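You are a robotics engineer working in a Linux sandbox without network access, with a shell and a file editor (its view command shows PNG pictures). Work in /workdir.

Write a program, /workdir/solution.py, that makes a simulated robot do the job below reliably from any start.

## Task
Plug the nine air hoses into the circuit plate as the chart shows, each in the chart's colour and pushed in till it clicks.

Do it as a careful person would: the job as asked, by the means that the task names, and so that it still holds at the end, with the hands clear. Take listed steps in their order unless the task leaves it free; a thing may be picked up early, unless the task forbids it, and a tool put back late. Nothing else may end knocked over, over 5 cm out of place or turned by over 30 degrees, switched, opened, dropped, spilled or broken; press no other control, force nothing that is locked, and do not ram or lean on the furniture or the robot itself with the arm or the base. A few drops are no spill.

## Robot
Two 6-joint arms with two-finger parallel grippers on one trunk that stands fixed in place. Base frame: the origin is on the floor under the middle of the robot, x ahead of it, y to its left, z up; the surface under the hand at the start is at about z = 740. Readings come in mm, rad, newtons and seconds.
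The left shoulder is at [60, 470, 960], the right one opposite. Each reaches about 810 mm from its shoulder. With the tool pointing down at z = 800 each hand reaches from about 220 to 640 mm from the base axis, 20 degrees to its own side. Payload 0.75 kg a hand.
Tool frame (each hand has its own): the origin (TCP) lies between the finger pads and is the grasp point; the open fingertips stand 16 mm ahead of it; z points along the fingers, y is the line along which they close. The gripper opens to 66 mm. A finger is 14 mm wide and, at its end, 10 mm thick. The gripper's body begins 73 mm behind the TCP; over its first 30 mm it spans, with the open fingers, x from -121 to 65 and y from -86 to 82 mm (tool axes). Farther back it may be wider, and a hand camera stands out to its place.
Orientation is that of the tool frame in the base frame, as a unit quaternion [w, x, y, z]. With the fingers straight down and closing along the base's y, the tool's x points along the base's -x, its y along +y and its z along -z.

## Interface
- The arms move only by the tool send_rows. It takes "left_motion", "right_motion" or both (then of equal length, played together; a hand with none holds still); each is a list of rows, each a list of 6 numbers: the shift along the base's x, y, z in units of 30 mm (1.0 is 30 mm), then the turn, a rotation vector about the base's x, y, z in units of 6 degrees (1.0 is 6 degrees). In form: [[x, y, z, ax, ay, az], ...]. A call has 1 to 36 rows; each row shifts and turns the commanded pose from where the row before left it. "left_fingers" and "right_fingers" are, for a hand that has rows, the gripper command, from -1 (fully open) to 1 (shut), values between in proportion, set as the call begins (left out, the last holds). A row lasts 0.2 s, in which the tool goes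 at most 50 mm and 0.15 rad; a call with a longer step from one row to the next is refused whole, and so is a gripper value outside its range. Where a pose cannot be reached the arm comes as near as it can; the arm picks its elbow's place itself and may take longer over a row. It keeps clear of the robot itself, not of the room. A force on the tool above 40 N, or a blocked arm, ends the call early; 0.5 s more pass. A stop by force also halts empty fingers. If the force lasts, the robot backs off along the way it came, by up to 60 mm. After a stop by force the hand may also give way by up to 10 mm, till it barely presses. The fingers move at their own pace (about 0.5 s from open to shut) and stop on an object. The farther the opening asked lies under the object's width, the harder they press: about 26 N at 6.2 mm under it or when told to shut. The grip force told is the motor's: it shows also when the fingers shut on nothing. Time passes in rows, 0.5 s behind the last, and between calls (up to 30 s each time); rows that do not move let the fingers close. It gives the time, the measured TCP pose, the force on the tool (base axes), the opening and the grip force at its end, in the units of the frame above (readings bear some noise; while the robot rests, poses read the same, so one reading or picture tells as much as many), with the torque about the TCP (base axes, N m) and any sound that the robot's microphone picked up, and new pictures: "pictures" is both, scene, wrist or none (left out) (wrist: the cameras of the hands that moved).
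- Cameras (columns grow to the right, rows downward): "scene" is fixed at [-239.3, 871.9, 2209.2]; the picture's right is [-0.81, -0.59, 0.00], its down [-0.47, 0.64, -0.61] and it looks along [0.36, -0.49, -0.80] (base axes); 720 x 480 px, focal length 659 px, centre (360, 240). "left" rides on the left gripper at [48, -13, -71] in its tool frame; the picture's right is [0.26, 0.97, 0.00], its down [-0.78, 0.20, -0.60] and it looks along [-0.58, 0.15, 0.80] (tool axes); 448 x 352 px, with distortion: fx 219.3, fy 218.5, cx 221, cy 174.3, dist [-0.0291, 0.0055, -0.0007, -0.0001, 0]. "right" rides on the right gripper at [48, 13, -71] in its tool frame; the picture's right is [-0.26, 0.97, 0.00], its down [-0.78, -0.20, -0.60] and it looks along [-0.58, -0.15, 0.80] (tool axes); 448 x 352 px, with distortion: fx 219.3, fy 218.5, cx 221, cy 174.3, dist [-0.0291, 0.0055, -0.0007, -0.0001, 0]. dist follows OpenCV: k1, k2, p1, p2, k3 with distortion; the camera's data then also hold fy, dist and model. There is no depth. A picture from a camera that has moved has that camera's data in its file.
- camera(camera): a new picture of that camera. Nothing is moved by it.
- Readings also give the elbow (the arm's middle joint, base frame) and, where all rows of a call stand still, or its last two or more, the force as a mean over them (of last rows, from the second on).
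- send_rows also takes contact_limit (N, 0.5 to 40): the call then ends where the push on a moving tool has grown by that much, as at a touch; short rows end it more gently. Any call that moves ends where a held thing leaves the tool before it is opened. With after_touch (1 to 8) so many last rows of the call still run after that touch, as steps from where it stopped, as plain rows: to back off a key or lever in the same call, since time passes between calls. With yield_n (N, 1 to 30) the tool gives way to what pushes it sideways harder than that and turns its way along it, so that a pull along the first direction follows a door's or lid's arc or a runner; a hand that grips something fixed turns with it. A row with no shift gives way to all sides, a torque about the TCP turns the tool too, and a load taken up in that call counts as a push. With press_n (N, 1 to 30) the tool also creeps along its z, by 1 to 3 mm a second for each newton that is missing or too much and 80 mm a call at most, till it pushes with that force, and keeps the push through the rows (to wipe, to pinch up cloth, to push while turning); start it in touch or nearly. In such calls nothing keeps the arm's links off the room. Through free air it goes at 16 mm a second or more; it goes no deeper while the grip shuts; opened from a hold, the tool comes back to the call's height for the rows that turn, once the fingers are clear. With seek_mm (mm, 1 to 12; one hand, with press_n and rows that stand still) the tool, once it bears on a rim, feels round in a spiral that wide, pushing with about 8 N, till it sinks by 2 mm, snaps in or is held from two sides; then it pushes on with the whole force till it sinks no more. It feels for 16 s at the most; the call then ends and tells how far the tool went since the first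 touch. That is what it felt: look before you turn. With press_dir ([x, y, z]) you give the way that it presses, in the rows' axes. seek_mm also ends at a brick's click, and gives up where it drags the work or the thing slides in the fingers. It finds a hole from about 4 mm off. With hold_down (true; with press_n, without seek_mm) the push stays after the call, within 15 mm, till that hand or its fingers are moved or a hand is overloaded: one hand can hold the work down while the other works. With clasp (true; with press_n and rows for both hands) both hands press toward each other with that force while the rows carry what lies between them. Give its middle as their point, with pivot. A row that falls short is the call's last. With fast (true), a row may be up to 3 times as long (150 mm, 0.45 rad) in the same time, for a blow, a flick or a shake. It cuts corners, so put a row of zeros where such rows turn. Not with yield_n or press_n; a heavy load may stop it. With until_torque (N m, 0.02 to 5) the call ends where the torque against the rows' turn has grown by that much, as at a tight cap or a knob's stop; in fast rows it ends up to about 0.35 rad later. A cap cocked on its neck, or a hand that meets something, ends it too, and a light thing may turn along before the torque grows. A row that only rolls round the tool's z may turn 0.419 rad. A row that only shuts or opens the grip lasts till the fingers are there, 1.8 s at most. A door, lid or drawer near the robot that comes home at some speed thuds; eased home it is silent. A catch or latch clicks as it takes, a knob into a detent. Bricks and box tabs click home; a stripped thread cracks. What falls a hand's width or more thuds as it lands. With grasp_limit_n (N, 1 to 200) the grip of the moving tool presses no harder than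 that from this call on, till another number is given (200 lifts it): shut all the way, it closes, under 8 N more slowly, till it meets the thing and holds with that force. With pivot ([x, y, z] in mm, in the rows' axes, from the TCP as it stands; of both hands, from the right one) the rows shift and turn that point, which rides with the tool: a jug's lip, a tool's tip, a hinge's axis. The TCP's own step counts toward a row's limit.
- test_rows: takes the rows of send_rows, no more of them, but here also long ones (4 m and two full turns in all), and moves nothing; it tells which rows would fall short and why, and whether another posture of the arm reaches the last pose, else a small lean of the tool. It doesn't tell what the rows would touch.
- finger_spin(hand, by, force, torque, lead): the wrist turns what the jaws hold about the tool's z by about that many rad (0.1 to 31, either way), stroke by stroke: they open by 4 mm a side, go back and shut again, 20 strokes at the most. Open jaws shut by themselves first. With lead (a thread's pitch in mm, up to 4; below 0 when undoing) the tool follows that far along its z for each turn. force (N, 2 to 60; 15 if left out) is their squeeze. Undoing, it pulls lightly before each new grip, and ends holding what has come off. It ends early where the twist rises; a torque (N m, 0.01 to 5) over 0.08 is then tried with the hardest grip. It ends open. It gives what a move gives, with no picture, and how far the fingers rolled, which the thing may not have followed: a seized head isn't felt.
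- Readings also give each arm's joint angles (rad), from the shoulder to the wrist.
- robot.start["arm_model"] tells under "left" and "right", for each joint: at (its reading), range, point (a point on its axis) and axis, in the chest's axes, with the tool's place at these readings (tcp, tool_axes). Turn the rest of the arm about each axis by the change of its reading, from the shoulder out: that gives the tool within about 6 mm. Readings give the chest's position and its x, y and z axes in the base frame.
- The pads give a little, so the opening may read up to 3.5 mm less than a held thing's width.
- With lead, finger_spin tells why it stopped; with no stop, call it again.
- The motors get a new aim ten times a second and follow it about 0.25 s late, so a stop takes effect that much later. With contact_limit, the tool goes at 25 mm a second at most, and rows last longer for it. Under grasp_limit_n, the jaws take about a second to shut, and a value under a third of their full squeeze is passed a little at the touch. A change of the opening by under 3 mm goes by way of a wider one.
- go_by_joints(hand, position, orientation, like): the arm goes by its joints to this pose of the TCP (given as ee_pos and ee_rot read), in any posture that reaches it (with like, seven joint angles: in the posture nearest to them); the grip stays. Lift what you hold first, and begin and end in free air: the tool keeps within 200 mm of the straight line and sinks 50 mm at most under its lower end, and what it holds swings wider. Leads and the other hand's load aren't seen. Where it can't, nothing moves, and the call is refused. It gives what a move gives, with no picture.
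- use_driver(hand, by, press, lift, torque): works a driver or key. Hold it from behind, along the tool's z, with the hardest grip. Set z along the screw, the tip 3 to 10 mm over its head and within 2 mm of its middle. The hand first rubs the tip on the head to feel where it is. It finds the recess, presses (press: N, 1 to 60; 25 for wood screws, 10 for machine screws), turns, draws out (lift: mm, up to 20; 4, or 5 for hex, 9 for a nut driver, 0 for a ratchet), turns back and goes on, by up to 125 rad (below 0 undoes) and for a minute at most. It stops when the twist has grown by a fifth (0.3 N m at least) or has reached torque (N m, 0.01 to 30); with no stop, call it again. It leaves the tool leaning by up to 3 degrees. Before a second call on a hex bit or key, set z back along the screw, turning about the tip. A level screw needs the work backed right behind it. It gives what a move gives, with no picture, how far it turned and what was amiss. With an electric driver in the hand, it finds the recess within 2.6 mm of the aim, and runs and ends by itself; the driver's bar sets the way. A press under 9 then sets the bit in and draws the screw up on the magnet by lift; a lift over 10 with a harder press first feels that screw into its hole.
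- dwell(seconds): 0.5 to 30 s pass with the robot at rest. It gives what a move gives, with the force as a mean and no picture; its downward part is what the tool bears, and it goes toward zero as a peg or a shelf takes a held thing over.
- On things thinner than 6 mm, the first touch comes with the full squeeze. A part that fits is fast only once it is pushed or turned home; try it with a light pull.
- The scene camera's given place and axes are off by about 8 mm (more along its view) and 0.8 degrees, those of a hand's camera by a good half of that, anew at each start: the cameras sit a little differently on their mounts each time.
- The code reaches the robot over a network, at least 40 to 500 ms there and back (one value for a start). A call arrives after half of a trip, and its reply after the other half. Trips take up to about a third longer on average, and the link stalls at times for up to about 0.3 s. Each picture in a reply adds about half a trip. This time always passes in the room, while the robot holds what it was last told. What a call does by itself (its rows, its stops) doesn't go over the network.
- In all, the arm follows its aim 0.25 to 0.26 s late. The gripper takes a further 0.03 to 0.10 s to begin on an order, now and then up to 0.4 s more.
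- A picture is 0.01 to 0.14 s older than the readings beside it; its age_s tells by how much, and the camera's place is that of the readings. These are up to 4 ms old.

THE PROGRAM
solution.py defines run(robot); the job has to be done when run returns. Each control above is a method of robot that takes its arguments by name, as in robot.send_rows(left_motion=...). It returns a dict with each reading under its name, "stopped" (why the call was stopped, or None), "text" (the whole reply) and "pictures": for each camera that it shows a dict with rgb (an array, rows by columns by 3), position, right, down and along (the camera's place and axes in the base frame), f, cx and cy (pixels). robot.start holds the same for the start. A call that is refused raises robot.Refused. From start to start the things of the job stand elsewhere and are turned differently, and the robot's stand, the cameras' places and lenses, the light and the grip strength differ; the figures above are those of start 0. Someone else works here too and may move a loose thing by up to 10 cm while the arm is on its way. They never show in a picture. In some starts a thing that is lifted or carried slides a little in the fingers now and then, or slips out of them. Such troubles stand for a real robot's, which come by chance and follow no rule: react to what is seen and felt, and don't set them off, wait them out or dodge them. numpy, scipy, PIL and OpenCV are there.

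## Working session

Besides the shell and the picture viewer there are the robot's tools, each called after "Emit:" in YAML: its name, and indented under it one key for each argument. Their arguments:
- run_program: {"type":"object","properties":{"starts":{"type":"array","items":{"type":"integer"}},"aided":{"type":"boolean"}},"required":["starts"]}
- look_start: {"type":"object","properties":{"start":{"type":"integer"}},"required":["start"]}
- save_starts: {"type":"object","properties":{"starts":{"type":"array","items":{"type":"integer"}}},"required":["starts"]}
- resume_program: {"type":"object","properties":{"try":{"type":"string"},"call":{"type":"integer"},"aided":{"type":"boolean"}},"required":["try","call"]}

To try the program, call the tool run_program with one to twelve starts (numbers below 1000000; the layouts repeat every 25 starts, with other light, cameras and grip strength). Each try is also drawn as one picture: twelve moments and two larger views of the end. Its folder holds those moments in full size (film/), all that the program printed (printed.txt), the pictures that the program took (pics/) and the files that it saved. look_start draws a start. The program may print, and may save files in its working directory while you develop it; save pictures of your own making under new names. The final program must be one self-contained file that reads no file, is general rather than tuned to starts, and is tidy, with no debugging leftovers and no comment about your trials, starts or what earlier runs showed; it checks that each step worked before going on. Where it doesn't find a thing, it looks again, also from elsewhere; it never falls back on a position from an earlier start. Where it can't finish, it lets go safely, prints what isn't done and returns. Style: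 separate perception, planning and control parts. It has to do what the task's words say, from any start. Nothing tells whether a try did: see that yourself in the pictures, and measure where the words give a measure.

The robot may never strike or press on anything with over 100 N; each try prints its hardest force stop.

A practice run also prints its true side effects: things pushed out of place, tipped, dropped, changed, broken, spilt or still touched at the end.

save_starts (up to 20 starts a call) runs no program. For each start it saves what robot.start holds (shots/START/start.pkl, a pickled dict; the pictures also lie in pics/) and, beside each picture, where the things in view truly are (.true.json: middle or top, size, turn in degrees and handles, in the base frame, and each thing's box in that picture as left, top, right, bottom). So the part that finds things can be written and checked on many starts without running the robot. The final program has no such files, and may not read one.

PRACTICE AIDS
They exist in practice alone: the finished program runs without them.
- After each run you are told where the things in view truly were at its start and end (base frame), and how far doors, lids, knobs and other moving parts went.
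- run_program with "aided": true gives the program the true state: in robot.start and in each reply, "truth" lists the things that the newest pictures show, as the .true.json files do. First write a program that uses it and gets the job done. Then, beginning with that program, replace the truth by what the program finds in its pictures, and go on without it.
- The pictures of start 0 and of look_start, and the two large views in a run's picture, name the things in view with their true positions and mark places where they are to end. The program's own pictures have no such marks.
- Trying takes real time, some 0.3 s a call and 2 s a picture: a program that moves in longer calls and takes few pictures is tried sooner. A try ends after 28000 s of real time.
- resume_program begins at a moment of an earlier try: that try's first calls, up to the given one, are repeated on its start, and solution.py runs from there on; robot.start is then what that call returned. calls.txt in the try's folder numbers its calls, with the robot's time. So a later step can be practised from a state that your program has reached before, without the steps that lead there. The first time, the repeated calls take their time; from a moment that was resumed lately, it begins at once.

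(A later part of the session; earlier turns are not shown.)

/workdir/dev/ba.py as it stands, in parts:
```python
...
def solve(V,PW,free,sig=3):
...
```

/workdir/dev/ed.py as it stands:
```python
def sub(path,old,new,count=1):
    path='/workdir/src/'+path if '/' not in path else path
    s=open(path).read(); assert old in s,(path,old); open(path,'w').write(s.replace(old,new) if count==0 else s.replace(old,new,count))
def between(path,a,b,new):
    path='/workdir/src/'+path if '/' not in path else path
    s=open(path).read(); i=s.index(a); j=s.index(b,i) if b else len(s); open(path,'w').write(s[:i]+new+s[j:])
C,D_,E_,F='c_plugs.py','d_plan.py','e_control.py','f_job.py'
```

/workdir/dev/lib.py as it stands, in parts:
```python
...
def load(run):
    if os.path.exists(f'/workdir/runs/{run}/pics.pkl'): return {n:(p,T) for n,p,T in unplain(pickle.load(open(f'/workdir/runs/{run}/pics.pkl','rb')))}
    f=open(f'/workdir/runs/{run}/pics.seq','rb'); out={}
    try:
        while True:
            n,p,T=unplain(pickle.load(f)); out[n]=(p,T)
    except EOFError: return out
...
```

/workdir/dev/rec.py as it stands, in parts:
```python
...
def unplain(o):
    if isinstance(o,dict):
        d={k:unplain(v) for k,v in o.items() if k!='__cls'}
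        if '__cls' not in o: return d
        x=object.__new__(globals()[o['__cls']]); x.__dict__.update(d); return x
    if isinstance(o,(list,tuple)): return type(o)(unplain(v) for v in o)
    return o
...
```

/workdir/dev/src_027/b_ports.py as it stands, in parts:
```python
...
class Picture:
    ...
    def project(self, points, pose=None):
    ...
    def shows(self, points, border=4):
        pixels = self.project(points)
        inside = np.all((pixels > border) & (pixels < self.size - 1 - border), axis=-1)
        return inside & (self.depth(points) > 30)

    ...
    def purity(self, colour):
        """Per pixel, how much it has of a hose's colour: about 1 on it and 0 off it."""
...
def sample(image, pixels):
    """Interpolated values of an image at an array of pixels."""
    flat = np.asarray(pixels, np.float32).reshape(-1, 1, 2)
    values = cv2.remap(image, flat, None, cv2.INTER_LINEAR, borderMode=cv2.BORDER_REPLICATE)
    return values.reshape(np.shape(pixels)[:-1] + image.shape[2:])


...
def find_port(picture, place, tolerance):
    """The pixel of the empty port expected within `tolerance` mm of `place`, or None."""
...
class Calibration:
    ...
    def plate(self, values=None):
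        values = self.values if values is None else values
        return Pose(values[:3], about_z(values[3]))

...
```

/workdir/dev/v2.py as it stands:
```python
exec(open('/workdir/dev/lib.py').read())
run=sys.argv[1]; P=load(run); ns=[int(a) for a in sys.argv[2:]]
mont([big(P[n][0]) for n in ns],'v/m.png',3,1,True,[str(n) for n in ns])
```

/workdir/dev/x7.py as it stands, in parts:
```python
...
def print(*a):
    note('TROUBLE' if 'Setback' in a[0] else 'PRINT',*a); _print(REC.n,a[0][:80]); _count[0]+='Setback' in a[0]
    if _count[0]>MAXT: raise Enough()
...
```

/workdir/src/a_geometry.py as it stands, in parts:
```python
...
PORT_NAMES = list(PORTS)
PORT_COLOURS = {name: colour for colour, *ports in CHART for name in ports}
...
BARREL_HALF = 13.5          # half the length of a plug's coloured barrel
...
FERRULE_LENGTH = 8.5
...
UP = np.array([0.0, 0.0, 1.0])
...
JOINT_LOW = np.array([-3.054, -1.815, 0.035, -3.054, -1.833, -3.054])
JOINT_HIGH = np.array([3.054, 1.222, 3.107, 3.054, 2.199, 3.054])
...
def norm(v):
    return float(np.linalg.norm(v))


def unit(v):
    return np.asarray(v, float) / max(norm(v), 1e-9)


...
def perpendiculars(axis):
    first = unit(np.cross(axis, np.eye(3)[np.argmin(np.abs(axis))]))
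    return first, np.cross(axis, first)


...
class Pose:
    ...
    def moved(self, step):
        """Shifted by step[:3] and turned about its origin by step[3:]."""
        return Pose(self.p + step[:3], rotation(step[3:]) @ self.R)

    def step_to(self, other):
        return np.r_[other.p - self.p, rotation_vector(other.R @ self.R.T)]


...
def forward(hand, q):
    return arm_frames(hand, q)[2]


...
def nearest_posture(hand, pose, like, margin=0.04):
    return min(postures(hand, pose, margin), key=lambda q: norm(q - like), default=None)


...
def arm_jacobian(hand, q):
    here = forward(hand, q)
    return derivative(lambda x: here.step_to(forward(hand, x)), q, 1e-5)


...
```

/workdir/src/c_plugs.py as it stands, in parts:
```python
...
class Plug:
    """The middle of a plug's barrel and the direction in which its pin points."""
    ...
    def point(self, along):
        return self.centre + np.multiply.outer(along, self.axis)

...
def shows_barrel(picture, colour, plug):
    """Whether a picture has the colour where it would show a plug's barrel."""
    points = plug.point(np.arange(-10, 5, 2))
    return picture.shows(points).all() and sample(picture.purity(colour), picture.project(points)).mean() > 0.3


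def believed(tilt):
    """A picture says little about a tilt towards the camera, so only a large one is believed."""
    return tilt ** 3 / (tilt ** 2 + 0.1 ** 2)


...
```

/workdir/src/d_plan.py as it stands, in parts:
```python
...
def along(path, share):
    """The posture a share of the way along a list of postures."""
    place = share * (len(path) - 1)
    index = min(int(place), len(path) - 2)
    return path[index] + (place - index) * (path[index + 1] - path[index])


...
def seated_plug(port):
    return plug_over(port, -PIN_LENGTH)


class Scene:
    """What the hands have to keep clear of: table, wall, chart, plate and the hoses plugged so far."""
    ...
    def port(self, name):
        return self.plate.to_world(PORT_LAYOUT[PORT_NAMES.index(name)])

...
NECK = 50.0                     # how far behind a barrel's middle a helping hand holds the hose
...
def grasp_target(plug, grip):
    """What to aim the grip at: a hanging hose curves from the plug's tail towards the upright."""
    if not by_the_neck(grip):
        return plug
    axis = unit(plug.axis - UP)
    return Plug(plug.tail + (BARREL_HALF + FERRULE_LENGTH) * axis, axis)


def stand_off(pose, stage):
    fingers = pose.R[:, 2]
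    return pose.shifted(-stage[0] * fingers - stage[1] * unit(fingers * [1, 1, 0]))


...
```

```bash
cd /workdir; grep -vE "^[0-9]+ camera|>> settle|# left|# push" runs/028_start87/log.txt | cut -c1-170 | head -150
```

```text
   # >> begin blue ('P2', 'V1')
   # CHECKPOINT 0 0
   # >> bring_first right ('V1', 'P2')
1 send_rows t=783.8 left n=32 p=[361.4, -0.5, 1018.1] F=[-5.1, 4.5, -0.4] w=12.3 right n=32 p=[359.9, -86.0, 901.5] F=[0.4, 1.8, 2.8] w=12.6   
2 send_rows t=785.9 left n=7 p=[362.3, -0.3, 966.9] F=[0.8, -0.5, 2.2] w=12.3 right n=7 p=[360.2, -88.3, 846.7] F=[-0.9, -2.4, 1.3] w=12.6   
   # >> plug_in
3 send_rows t=787.6 right n=5 p=[359.5, -86.3, 832.2] F=[-1.3, -6.0, 2.2] w=12.6   
   # held [-2.8  1.2  8.8] ax[0.88 0.02 0.48] q0.77 ang 61.2 port True [-0.09 -0.24 -0.11]
5 send_rows t=789.4 right n=3 p=[359.7, -86.0, 823.0] F=[-2.4, -5.7, 3.6] w=12.6   
6 send_rows t=790.5 right n=2 p=[359.9, -85.6, 817.1] F=[-0.9, -5.9, 3.8] w=12.6   
   # above [-0.41  1.14  3.56] for [-0.5  0.   0. ]
7 send_rows t=791.8 right n=3 p=[358.9, -85.7, 812.2] F=[0.2, 3.5, 4.4] w=12.6   
   # landing [-1.59  0.95 -1.53]
8 send_rows t=792.8 right n=2 p=[358.9, -85.5, 809.6] F=[-2.1, -5.5, 9.6] w=12.6   
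9 send_rows t=793.9 right n=2 p=[359.1, -85.4, 808.3] F=[-3.9, -5.7, 13.8] w=12.6   
10 send_rows t=795.0 right n=2 p=[359.3, -85.2, 807.5] F=[-4.9, -7.7, 18.3] w=12.6   
11 send_rows t=796.1 right n=2 p=[359.3, -85.2, 804.3] F=[-2.8, -6.1, 18.9] w=12.6   {'heard': 'snap'}
   # SEATED V1 right 0 [-1.59  0.95 -1.53] [-0.73  0.59 -9.41]
12 send_rows t=797.5 right n=4 p=[358.9, -85.0, 804.4] F=[-1.6, -1.7, 0.0] w=12.6   
   # >> let_go right
13 send_rows t=799.0 right n=3 p=[359.1, -84.9, 804.6] F=[-2.3, -4.8, 0.6] w=26.4 {'right_fingers': 0.21212121212121215}  
   # way back [array([ 0.,  0., 50.]), array([-53.,   7.,  88.])]
14 send_rows t=801.1 right n=7 p=[359.1, -86.1, 851.7] F=[1.7, 8.4, -5.3] w=26.4   
15 send_rows t=805.8 right n=18 p=[325.3, -331.4, 1025.6] F=[0.2, 1.2, 2.6] w=25.7   {'heard': 'pop'}
   # CHECKPOINT 15 15
   # >> check_ports
16 send_rows t=809.0 right n=10 p=[317.0, -149.9, 955.7] F=[-4.0, -4.4, -1.4] w=65.5 {'right_fingers': -1.0}  
18 send_rows t=812.7 right n=11 p=[327.7, -331.8, 1028.7] F=[-4.1, -1.4, -2.0] w=65.5   
   # checked R1 False
   # checked V4 True
   # checked C2 True
   # checked V2 True
   # checked A2 True
   # checked A1 True
   # checked V1 False
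   # checked B1 True
   # checked C1 True
   # checked V12 True
   # checked B2 True
   # checked P3 True
   # checked R2 True
   # unchecked set()
   # >> lift left
19 send_rows t=818.0 left n=21 p=[341.2, 31.9, 1207.1] F=[1.2, -1.9, 4.2] w=12.3   
   # CHECKPOINT 19 19
   # >> hand_over
20 send_rows t=822.5 left n=15 p=[299.5, 94.0, 1205.1] F=[1.2, -1.4, -4.3] w=12.3   
21 send_rows t=827.4 right n=21 p=[386.1, -48.6, 1050.7] F=[-8.3, -4.8, -1.8] w=65.5 {'right_fingers': -1.0}  
   # hanging [319.9  44.8 977.3] ax[-0.06  0.21 -0.98] q0.90 ang -176.4
23 send_rows t=830.4 right n=9 p=[345.9, -0.3, 997.0] F=[0.7, 0.2, 3.2] w=65.5   
   # hanging [316.7  53.6 975.6] ax[-0.03 -0.02 -1.  ] q1.00 ang -178.2
25 send_rows t=832.8 right n=6 p=[329.6, 42.0, 986.8] F=[-6.6, -6.2, -1.2] w=65.5   
   # hanging [316.3  53.7 976.1] ax[-0.02  0.01 -1.  ] q0.94 ang -178.7
27 send_rows t=834.6 right n=3 p=[328.6, 41.4, 985.5] F=[8.3, 8.2, -0.7] w=65.5   
28 send_rows t=835.8 right n=2 p=[329.1, 41.9, 989.2] F=[7.6, 7.3, -0.7] w=65.5   
29 send_rows t=836.9 right n=2 p=[328.0, 41.4, 989.0] F=[5.9, 5.6, -1.1] w=65.5   
   # >> close right
30 send_rows t=838.6 right n=3 p=[327.5, 41.6, 989.4] F=[4.4, 4.9, 0.2] w=12.3 {'right_fingers': 1.0}  
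   # expected [2.4 0.  9.9] ax[0.81 0.   0.59] q0.94 ang 54.1 got [1.6 0.2 9.4] ax[0.78 0.01 0.62] q0.77 ang 51.7
32 send_rows t=840.9 left n=6 p=[297.1, 94.8, 1166.9] F=[5.9, -9.0, 6.2] w=12.3   
   # CHECKPOINT 32 32
   # >> bring_first right ('V1', 'P2')
33 send_rows t=854.0 left n=36 p=[416.9, -33.0, 997.8] F=[-8.0, 8.0, -0.7] w=12.3 right n=36 p=[359.3, -80.3, 907.7] F=[-3.5, -6.8, 1.1] w=12.3   
34 send_rows t=856.1 left n=7 p=[414.5, -30.7, 942.0] F=[1.0, 0.2, 2.8] w=12.3 right n=7 p=[360.1, -82.1, 853.3] F=[-0.2, 1.2, 2.8] w=12.3   
   # >> plug_in
35 send_rows t=857.8 right n=5 p=[360.1, -82.6, 836.2] F=[0.4, 1.9, 2.5] w=12.3   
   # held [1.4 0.6 9.7] ax[0.78 0.01 0.62] q0.88 ang 51.5 port True [-0.16 -0.18 -0.09]
37 send_rows t=859.6 right n=3 p=[360.2, -83.2, 826.8] F=[0.0, 1.9, 2.4] w=12.3   
38 send_rows t=860.7 right n=2 p=[358.0, -82.1, 819.7] F=[0.3, 1.9, 2.5] w=12.3   
   # above [-1.66 -0.16  1.85] for [-0.5 -0.   0. ]
39 send_rows t=861.8 right n=2 p=[360.0, -82.2, 816.4] F=[-3.2, -4.5, 3.2] w=12.3   
   # landing [ 0.26  0.45 -1.47]
40 send_rows t=863.1 right n=3 p=[360.1, -82.5, 814.1] F=[-0.6, -1.6, 6.8] w=12.3   
41 send_rows t=864.1 right n=2 p=[360.5, -82.5, 812.3] F=[0.5, 3.0, 11.9] w=12.3   
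42 send_rows t=865.2 right n=2 p=[360.5, -82.4, 808.2] F=[0.7, 0.9, 13.4] w=12.3   {'heard': 'snap'}
   # SEATED V1 right 0 [ 0.26  0.45 -1.47] [ 0.78  0.07 -9.79]
43 send_rows t=866.7 right n=4 p=[360.3, -82.2, 808.2] F=[0.5, 3.5, 0.0] w=12.3   
   # >> let_go right
44 send_rows t=868.2 right n=3 p=[360.3, -82.0, 808.1] F=[0.6, 2.7, -0.1] w=26.3 {'right_fingers': 0.21212121212121215}  
   # way back [array([-44.,  16.,  37.])]
45 send_rows t=870.3 right n=7 p=[316.5, -66.4, 843.9] F=[0.9, 1.0, -5.2] w=26.3   
46 send_rows t=874.0 right n=14 p=[324.1, -331.0, 1026.8] F=[5.1, 3.2, 2.5] w=26.3   
   # CHECKPOINT 46 46
   # >> bring_second left P2
47 send_rows t=881.6 left n=30 p=[280.1, -60.5, 901.4] F=[-3.5, 5.2, 1.5] w=12.3   
   # >> plug_in
48 send_rows t=884.1 left n=9 p=[280.7, -61.1, 842.8] F=[1.0, 0.8, 2.2] w=12.3   
   # held [ 0.4  0.8 15.4] ax[ 0.85 -0.03  0.53] q0.60 ang 57.8 port True [ 0.58  0.29 -0.26]
50 send_rows t=885.8 left n=3 p=[277.5, -61.2, 833.3] F=[0.8, 0.4, 2.7] w=12.3   
51 send_rows t=886.9 left n=2 p=[280.4, -59.3, 828.0] F=[1.3, -1.4, 3.3] w=12.3   
   # above [-1.06  0.74  4.32] for [-0.5  0.   0. ]
52 send_rows t=888.0 left n=2 p=[279.8, -59.4, 822.5] F=[-1.3, 2.3, 4.4] w=12.3   
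   # landing [-1.03  0.09 -1.25]
53 send_rows t=889.3 left n=3 p=[280.1, -59.7, 819.6] F=[-2.3, 5.3, 10.9] w=12.3   
54 send_rows t=890.5 left n=3 p=[280.2, -59.9, 816.3] F=[-2.4, 5.3, 12.8] w=12.3   
55 send_rows t=891.8 left n=3 p=[280.5, -60.2, 814.5] F=[-4.1, 11.4, 19.7] w=12.3   {'heard': 'snap'}
   # SEATED P2 left 0 [-1.03  0.09 -1.25] [ 0.08  0.36 -9.26]
56 send_rows t=893.5 left n=5 p=[280.3, -60.2, 814.6] F=[-1.4, 2.7, 1.8] w=12.3   
   # >> let_go left
57 send_rows t=895.0 left n=3 p=[280.4, -60.2, 814.6] F=[-0.2, 0.8, 0.6] w=26.4 {'left_fingers': 0.21212121212121215}  
   # way back [array([-5., 51., 32.])]
58 send_rows t=897.1 left n=7 p=[277.2, -10.5, 847.3] F=[3.0, -6.3, -4.9] w=26.4   
59 send_rows t=901.6 left n=18 p=[335.5, 324.1, 1034.9] F=[3.4, -2.2, -0.9] w=26.4   
   # >> begin blue ('P3', 'R1')
   # CHECKPOINT 59 59
   # >> retrieve
60 send_rows t=904.6 right n=10 p=[314.0, -115.7, 971.3] F=[-6.5, -7.2, -2.2] w=65.9 {'right_fingers': -1.0}  
62 send_rows t=906.7 right n=6 p=[314.3, -186.2, 970.3] F=[6.5, 6.7, -0.1] w=65.9   
64 send_rows t=909.7 right n=9 p=[324.8, -334.4, 1026.5] F=[4.6, 3.4, 1.0] w=65.9   
   # loose [ 345.9 -225.5  755.8] ax[ 0.03 -0.37 -0.93] q0.83 ang 177.9 False False
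   # cost 63.04
65 send_rows t=914.4 right n=10 p=[363.9, -117.9, 964.5] F=[-5.8, -6.6, -1.9] w=65.9 {'right_fingers': -1.0}  
67 send_rows t=916.5 right n=6 p=[362.9, -186.4, 962.3] F=[7.1, 6.6, 0.0] w=65.9   
69 send_rows t=919.1 right n=8 p=[324.3, -332.3, 1025.3] F=[4.9, 3.0, 2.2] w=65.9   
   # loose [ 340.5 -227.1  764.7] ax[0.57 0.72 0.39] q0.96 ang 55.6 False False
   # cost 21.35
   # retrieve [ 340.5 -227.1  764.7] ax[0.57 0.72 0.39] q0.96 ang 55.6 right [ 0.   0.  10.7] ax[0.95 0.   0.32] q0.00 ang 71.2 [0.56 0.4  2.52 2.57 0.54 0.26]
70 send_rows t=927.0 right n=29 p=[316.4, -279.3, 827.8] F=[1.6, 0.7, 1.2] w=28.1 {'right_fingers': 0.1515151515151515}  
71 send_rows t=929.3 right n=8 p=[328.1, -259.1, 795.8] F=[-2.7, -2.1, 4.0] w=28.1   
   # refit [ 342.9 -227.3  764.1] ax[0.71 0.62 0.33] q0.98 ang 65.4
73 send_rows t=931.5 right n=6 p=[340.1, -245.6, 780.5] F=[-3.5, -3.7, 2.6] w=28.1   
   # refit [ 343.5 -226.8  763.9] ax[0.79 0.58 0.19] q1.00 ang 76.3
75 send_rows t=933.3 right n=4 p=[344.5, -238.6, 778.2] F=[-0.3, -2.6, -5.2] w=28.1   
76 send_rows t=934.6 right n=3 p=[348.3, -239.2, 776.4] F=[-5.8, -3.2, 6.1] w=27.7   
77 send_rows t=935.9 right n=3 p=[348.4, -239.4, 776.3] F=[-3.5, -3.5, 15.1] w=28.1   
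   # >> close right
78 send_rows t=937.4 right n=3 p=[351.1, -243.1, 776.0] F=[-1.0, -4.4, 8.3] w=12.5 {'right_fingers': 1.0}  
   # expected [-1.7 -6.1 11.8] ax[ 0.95 -0.01  0.33] q1.00 ang 70.9 got [-2.7  0.4 12.6] ax[0.95 0.02 0.32] q0.92 ang 71.5
80 send_rows t=945.7 right n=36 p=[325.2, -214.4, 811.0] F=[3.8, 3.1, -3.3] w=12.4   {'heard': 'pop'}
81 send_rows t=951.4 right n=25 p=[337.4, -228.5, 837.1] F=[-0.1, -0.2, -3.7] w=12.4   
   # CHECKPOINT 81 81
   # >> check_ports
82 send_rows t=955.4 left n=14 p=[245.8, -42.2, 955.9] F=[-3.4, 9.7, -1.7] w=66.0 {'left_fingers': -1.0}  
84 send_rows t=959.6 left n=14 p=[333.5, 327.1, 1030.3] F=[5.3, -2.4, 1.7] w=66.0   
   # checked C2 True
   # checked V4 True
   # checked V2 True
   # checked A1 True
   # checked V1 True
   # checked B1 True
   # checked P3 True
   # checked P2 True
   # checked V12 True
   # checked R2 True
   # unchecked {'C1', 'A2', 'B2'}
   # CHECKPOINT 84 84
   # >> hand_over
85 send_rows t=974.5 right n=29 p=[313.0, -181.3, 900.5] F=[-4.1, -1.9, 1.0] w=12.4   
86 send_rows t=978.6 left n=17 p=[285.6, -75.6, 1004.3] F=[-3.3, 6.7, 1.3] w=66.0 {'left_fingers': -1.0}  
87 send_rows t=980.9 left n=8 p=[290.0, -127.6, 961.6] F=[-4.1, 7.5, 0.1] w=66.0   
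```

View /workdir/runs/028_start87/film.png

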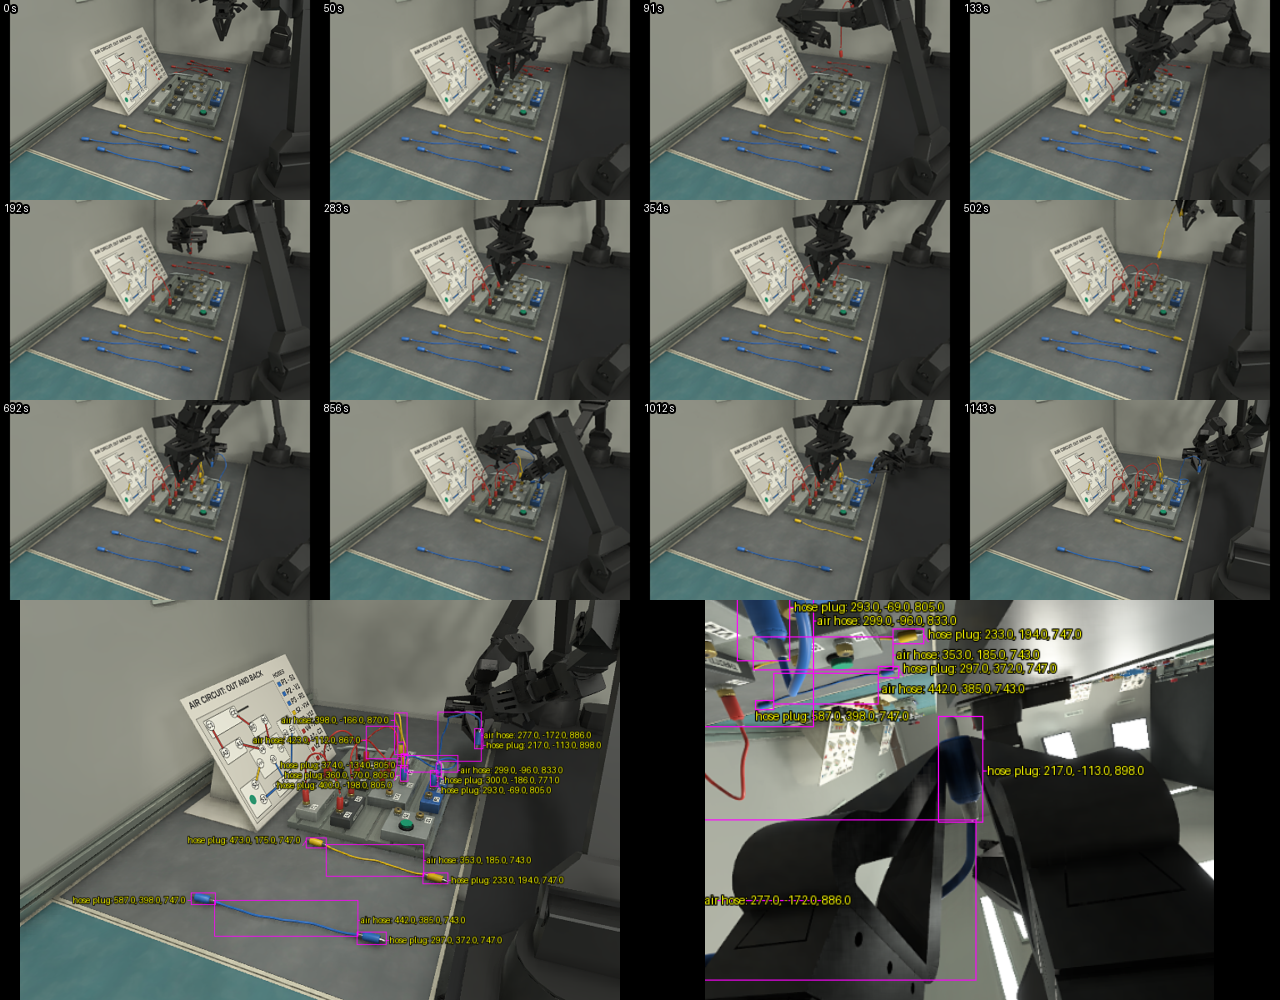

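```bash
cd /workdir; export OMP_NUM_THREADS=1 OPENBLAS_NUM_THREADS=1; grep -vE "^[0-9]+ camera|>> settle|# left|# push" runs/028_start87/log.txt | cut -c1-170 | sed -n '150,185p'; python3 dev/v2.py 028_start87 17 61 68 79 83 $(grep camera runs/028_start87/log.txt | awk '$1>85{print $1}' | head -4)
```

```text
87 send_rows t=980.9 left n=8 p=[290.0, -127.6, 961.6] F=[-4.1, 7.5, 0.1] w=66.0   
88 send_rows t=982.8 left n=6 p=[290.4, -158.9, 951.0] F=[-4.0, 7.6, 0.2] w=66.0   
89 send_rows t=983.9 left n=2 p=[290.0, -162.2, 953.5] F=[-0.8, 4.1, 1.5] w=66.0   
90 send_rows t=985.2 left n=3 p=[290.4, -160.9, 952.7] F=[1.9, -4.5, -3.0] w=66.0   
   # >> close left
91 send_rows t=986.9 left n=3 p=[290.6, -160.5, 952.5] F=[1.7, -4.8, -2.9] w=0.1 {'left_fingers': 1.0}  
   # TROUBLE Setback: the fingers have missed the plug
   # >> regroup
92 dwell t=988.5  {'seconds': 1.0}  
93 send_rows t=990.0 left n=3 p=[289.3, -160.5, 953.1] F=[0.5, -2.5, -1.9] w=25.8 {'left_fingers': 0.21212121212121215}  
   # way back [array([-1., 12., 49.]), array([-4., 48., 75.])]
94 send_rows t=992.1 left n=7 p=[287.7, -147.7, 997.1] F=[-0.5, -1.1, -4.6] w=25.8   
95 send_rows t=994.0 left n=6 p=[288.5, -113.9, 1028.1] F=[4.5, -10.9, -0.2] w=25.8   
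96 send_rows t=998.0 left n=16 p=[334.5, 322.4, 1031.9] F=[5.6, -1.9, 1.6] w=25.8   
   # CHECKPOINT 97 97
   # >> hand_over
98 send_rows t=1011.9 right n=16 p=[251.1, -107.7, 894.3] F=[0.5, -0.9, -6.7] w=12.4   
99 send_rows t=1016.6 left n=20 p=[288.0, -6.5, 1002.1] F=[-5.2, 7.3, -0.4] w=66.1 {'left_fingers': -1.0}  
100 send_rows t=1018.9 left n=8 p=[264.5, -51.3, 959.3] F=[-3.7, 5.7, 0.7] w=66.1   
101 send_rows t=1020.8 left n=6 p=[251.9, -81.9, 952.3] F=[-4.8, 7.8, -0.3] w=66.1   
102 send_rows t=1021.9 left n=2 p=[251.2, -82.3, 950.9] F=[1.7, -0.8, 1.9] w=66.1   
   # >> close left
103 send_rows t=1023.6 left n=3 p=[251.3, -82.1, 950.3] F=[-0.5, 0.7, 2.3] w=0.4 {'left_fingers': 1.0}  
   # TROUBLE Setback: the fingers have missed the plug
   # >> regroup
104 dwell t=1025.2  {'seconds': 1.0}  
105 send_rows t=1026.7 left n=3 p=[251.2, -81.6, 949.2] F=[-0.5, 1.2, 1.8] w=26.0 {'left_fingers': 0.21212121212121215}  
   # way back [array([ 5., 11., 49.]), array([20., 44., 75.])]
106 send_rows t=1028.8 left n=7 p=[255.5, -71.7, 997.5] F=[2.2, -3.3, -2.7] w=26.0   
107 send_rows t=1030.7 left n=6 p=[273.8, -39.9, 1025.9] F=[5.8, -8.3, -0.2] w=26.0   
108 send_rows t=1035.5 left n=20 p=[333.7, 323.8, 1030.7] F=[5.3, -2.8, 1.5] w=26.0   
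   # CHECKPOINT 109 109
   # >> hand_over
110 send_rows t=1049.5 right n=11 p=[255.9, -48.9, 873.5] F=[-0.2, -3.0, 3.9] w=12.4   
111 send_rows t=1054.6 left n=19 p=[261.0, 60.7, 979.8] F=[-0.3, 1.8, 2.2] w=65.9 {'left_fingers': -1.0}  
112 send_rows t=1056.9 left n=8 p=[251.4, 12.5, 936.9] F=[-3.6, 5.6, 0.8] w=65.9   
```

View /workdir/v/m.png

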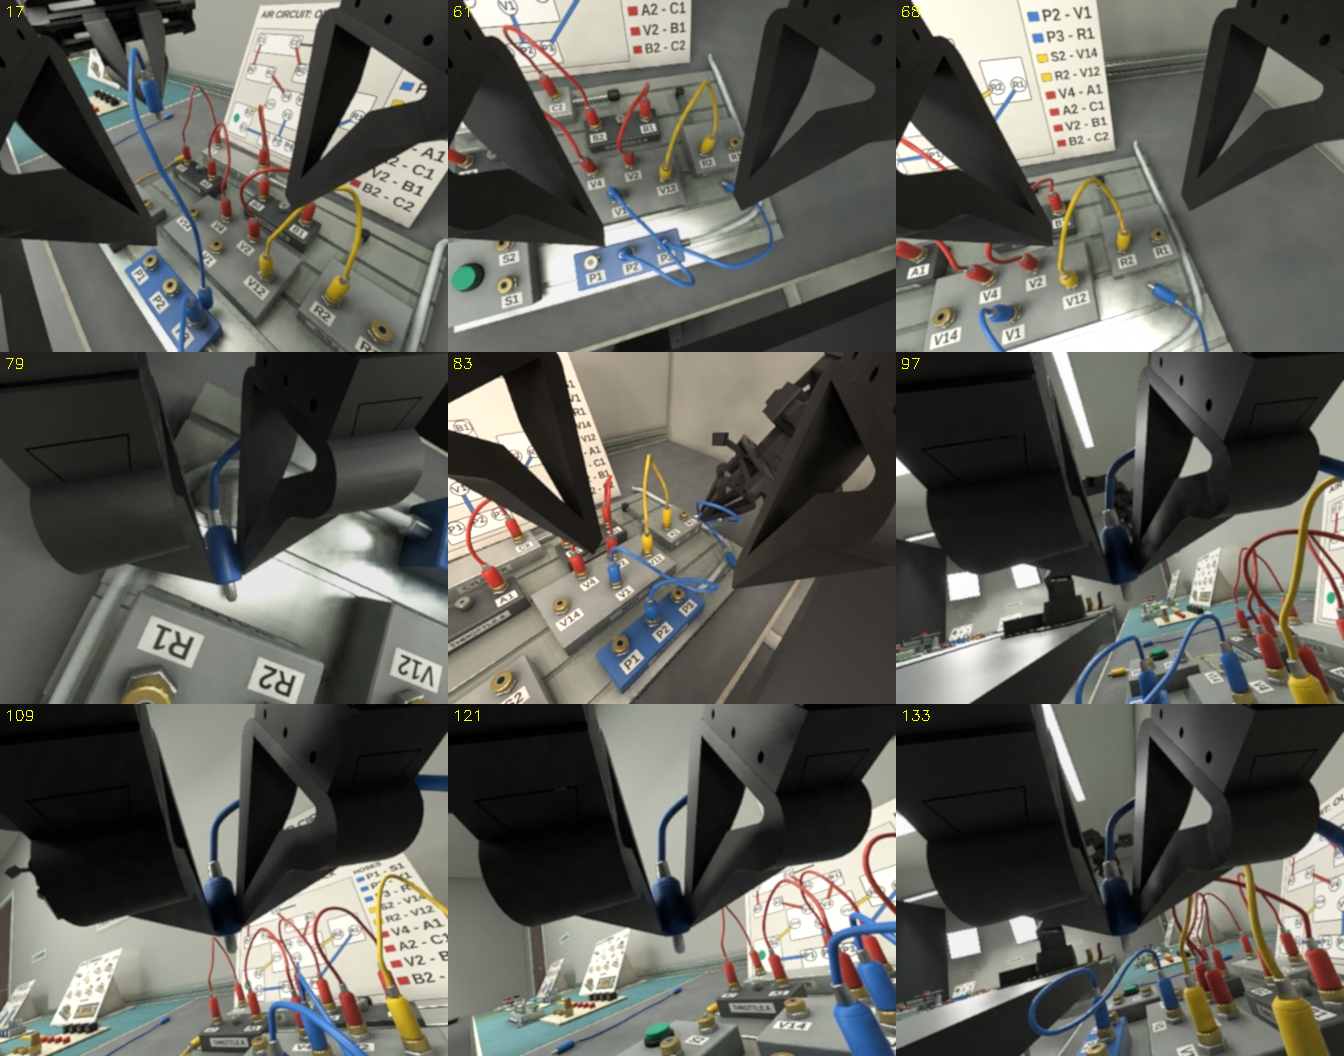

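```bash
cd /workdir; export OMP_NUM_THREADS=1 OPENBLAS_NUM_THREADS=1; cat > /tmp/e4.py <<'EOF'
exec(open('/workdir/dev/ed.py').read())
between(C,"def shows_barrel(","def believed(",'''def shows_barrel(picture, colour, plug):
    """Whether a picture has the colour all over the pin's half of a barrel, which hides the mouth of its port."""
    across = unit(np.cross(plug.axis, plug.centre - picture.pose.p))
    points = plug.point(np.linspace(0, BARREL_HALF, 6)) + np.multiply.outer([[-3.5], [0], [3.5]], across)
    coloured = sample(picture.purity(colour), picture.project(points)) > 0.35
    return picture.shows(points).all() and coloured.mean() > 0.85


def hose_behind(pictures, colour, plug, distance):
    """The place of the hose at a distance behind a plug's middle, taking it for an arc that tends to the upright."""
    sides, marks = np.array(perpendiculars(plug.axis)), np.arange(-0.062, 0.063, 0.004)
    bends = np.array(list(itertools.product(marks, marks)))
    curvature = np.linalg.norm(bends, axis=1)[:, None, None]
    turns = curvature * np.linspace(3, distance - BARREL_HALF - FERRULE_LENGTH, 10)[:, None]
    arcs = plug.tail + ((1 - np.cos(turns)) * (bends @ sides)[:, None] / curvature - np.sin(turns) * plug.axis) / curvature
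    score = -0.1 * np.sum(((bends - sides @ UP / 35) / 0.03) ** 2, axis=1)
    for picture in pictures:
        score += sample(cv2.GaussianBlur(picture.purity(colour), (0, 0), 2.5), picture.project(arcs)).mean(1)
    return arcs[score.argmax(), -1]


''')
between(D_,"def straight_path(","def along(",'''def posture_towards(hand, q, pose):
    """The posture close to q that comes nearest to a pose; the tool's turn gives way rather than its place."""
    weights, low, high = np.array([1.0] * 3 + [50.0] * 3), np.where(np.arange(6) == 2, 0.55, JOINT_LOW + 0.06), JOINT_HIGH - 0.06
    free = np.ones(6)
    for _ in range(4):
        J = arm_jacobian(hand, q) * weights[:, None] * free
        q = q + np.linalg.solve(J.T @ J + 200 * np.eye(6), J.T @ (weights * forward(hand, q).step_to(pose)))
        free *= (low < q) & (q < high)
        q = np.clip(q, low, high)
    return q


def straight_path(hand, start, goal, count=12):
    """Postures along the straight way from the posture `start` to the pose `goal`, without a flip of the wrist."""
    origin = forward(hand, start)
    step, path = origin.step_to(goal), [start]
    for share in np.arange(1, count + 1) / count:
        pose = origin.moved(step * share)
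        q = nearest_posture(hand, pose, path[-1], 0.0)
        path.append(posture_towards(hand, path[-1], pose) if q is None or np.abs(q - path[-1]).max() > 0.5 else q)
    return path


''')
between(D_,"def grasp_target(","def stand_off(",'''def neck_target(plug, neck):
    """The plug to aim a grip by the neck at: one that would hang nearly straight from the neck's place."""
    axis = unit(plug.axis - UP)
    return Plug(neck + NECK * axis, axis)


''')
EOF
python3 /tmp/e4.py; sed -n '/    def sight_hanging/,/    def inspect_grip/p' src/f_job.py; cat > dev/t66.py <<'EOF'
exec(open('/workdir/dev/lib.py').read())
# port checks on all review-like pictures
import re
for run in sys.argv[1:]:
    L=load(run); cps=sorted(int(f.split('_')[-1][:-4]) for f in glob.glob(f'runs/{run}/cp_*.pkl'))
    res={}
    for n,(p,T) in L.items():
        before=[c for c in cps if c<n]
        if not before or p.pose.p[2]<1000 or p.pose.R[2,2]>-0.5: continue
        d=unplain(pickle.load(open(f'runs/{run}/cp_{before[-1]}.pkl','rb'))); 
        if n>cps[-1] or any(c==n for c in []): pass
        sc=Scene(d['rig'].calibration.plate()); seated=d['state']['seated']
        s=''
        for name in PORT_NAMES:
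            e=find_port(p,sc.port(name),3) is not None; b=shows_barrel(p,PORT_COLOURS[name],seated_plug(sc.port(name)))
            k=('S' if name in seated else 'e')+('B' if b else '-')+('H' if e else '-'); res.setdefault(k,[]).append(f'{n}:{name}')
    print(run,{k:(len(v) if k in('SB-','e-H','e--','S--') else v[:12]) for k,v in res.items()})
EOF
python3 dev/t66.py 028_start87 027_start87 027_start80 027_start82 027_start86 027_start93
```

```text
    def sight_hanging(self, hand, expected):
        """The free plug of the hose that the other hand holds; it may still be swinging."""
        tolerance = min(28 + 4 * len(self.setbacks), 70) if self.anchors() else 70
        for _ in range(3):
            self.require_hold(OTHER[hand])
            plug = hanging_plug(self.rig.look(hand), self.colour, expected, tolerance, self.scene.seated_plugs())
            note('hanging', plug and P(plug))
            if plug:
                return plug
            self.rig.wait(1.5)
        raise self.setback(hand, 'the hanging plug is not in view')

    def inspect_grip(self, hand, picture=None):
028_start87 {'S-H': ['17:V1', '17:R1'], 'e--': 18, 'SB-': 49, 'e-H': 12, 'S--': 27}
027_start87 {'S-H': ['556:V1', '563:V1'], 'S--': 1002, 'SB-': 985, 'eB-': ['556:S1', '561:S1'], 'e--': 47, 'e-H': 68}
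027_start80 {'S--': 38, 'SB-': 47, 'eB-': ['584:S1', '589:S1'], 'e--': 3}
027_start82 {'S--': 42, 'SB-': 43, 'eB-': ['554:S1', '559:S1'], 'e--': 3}
027_start86 {'SB-': 46, 'S--': 39, 'eB-': ['766:S1', '771:S1'], 'e--': 3}
027_start93 {'S--': 44, 'SB-': 41, 'eB-': ['536:S1', '541:S1'], 'e--': 3}
```

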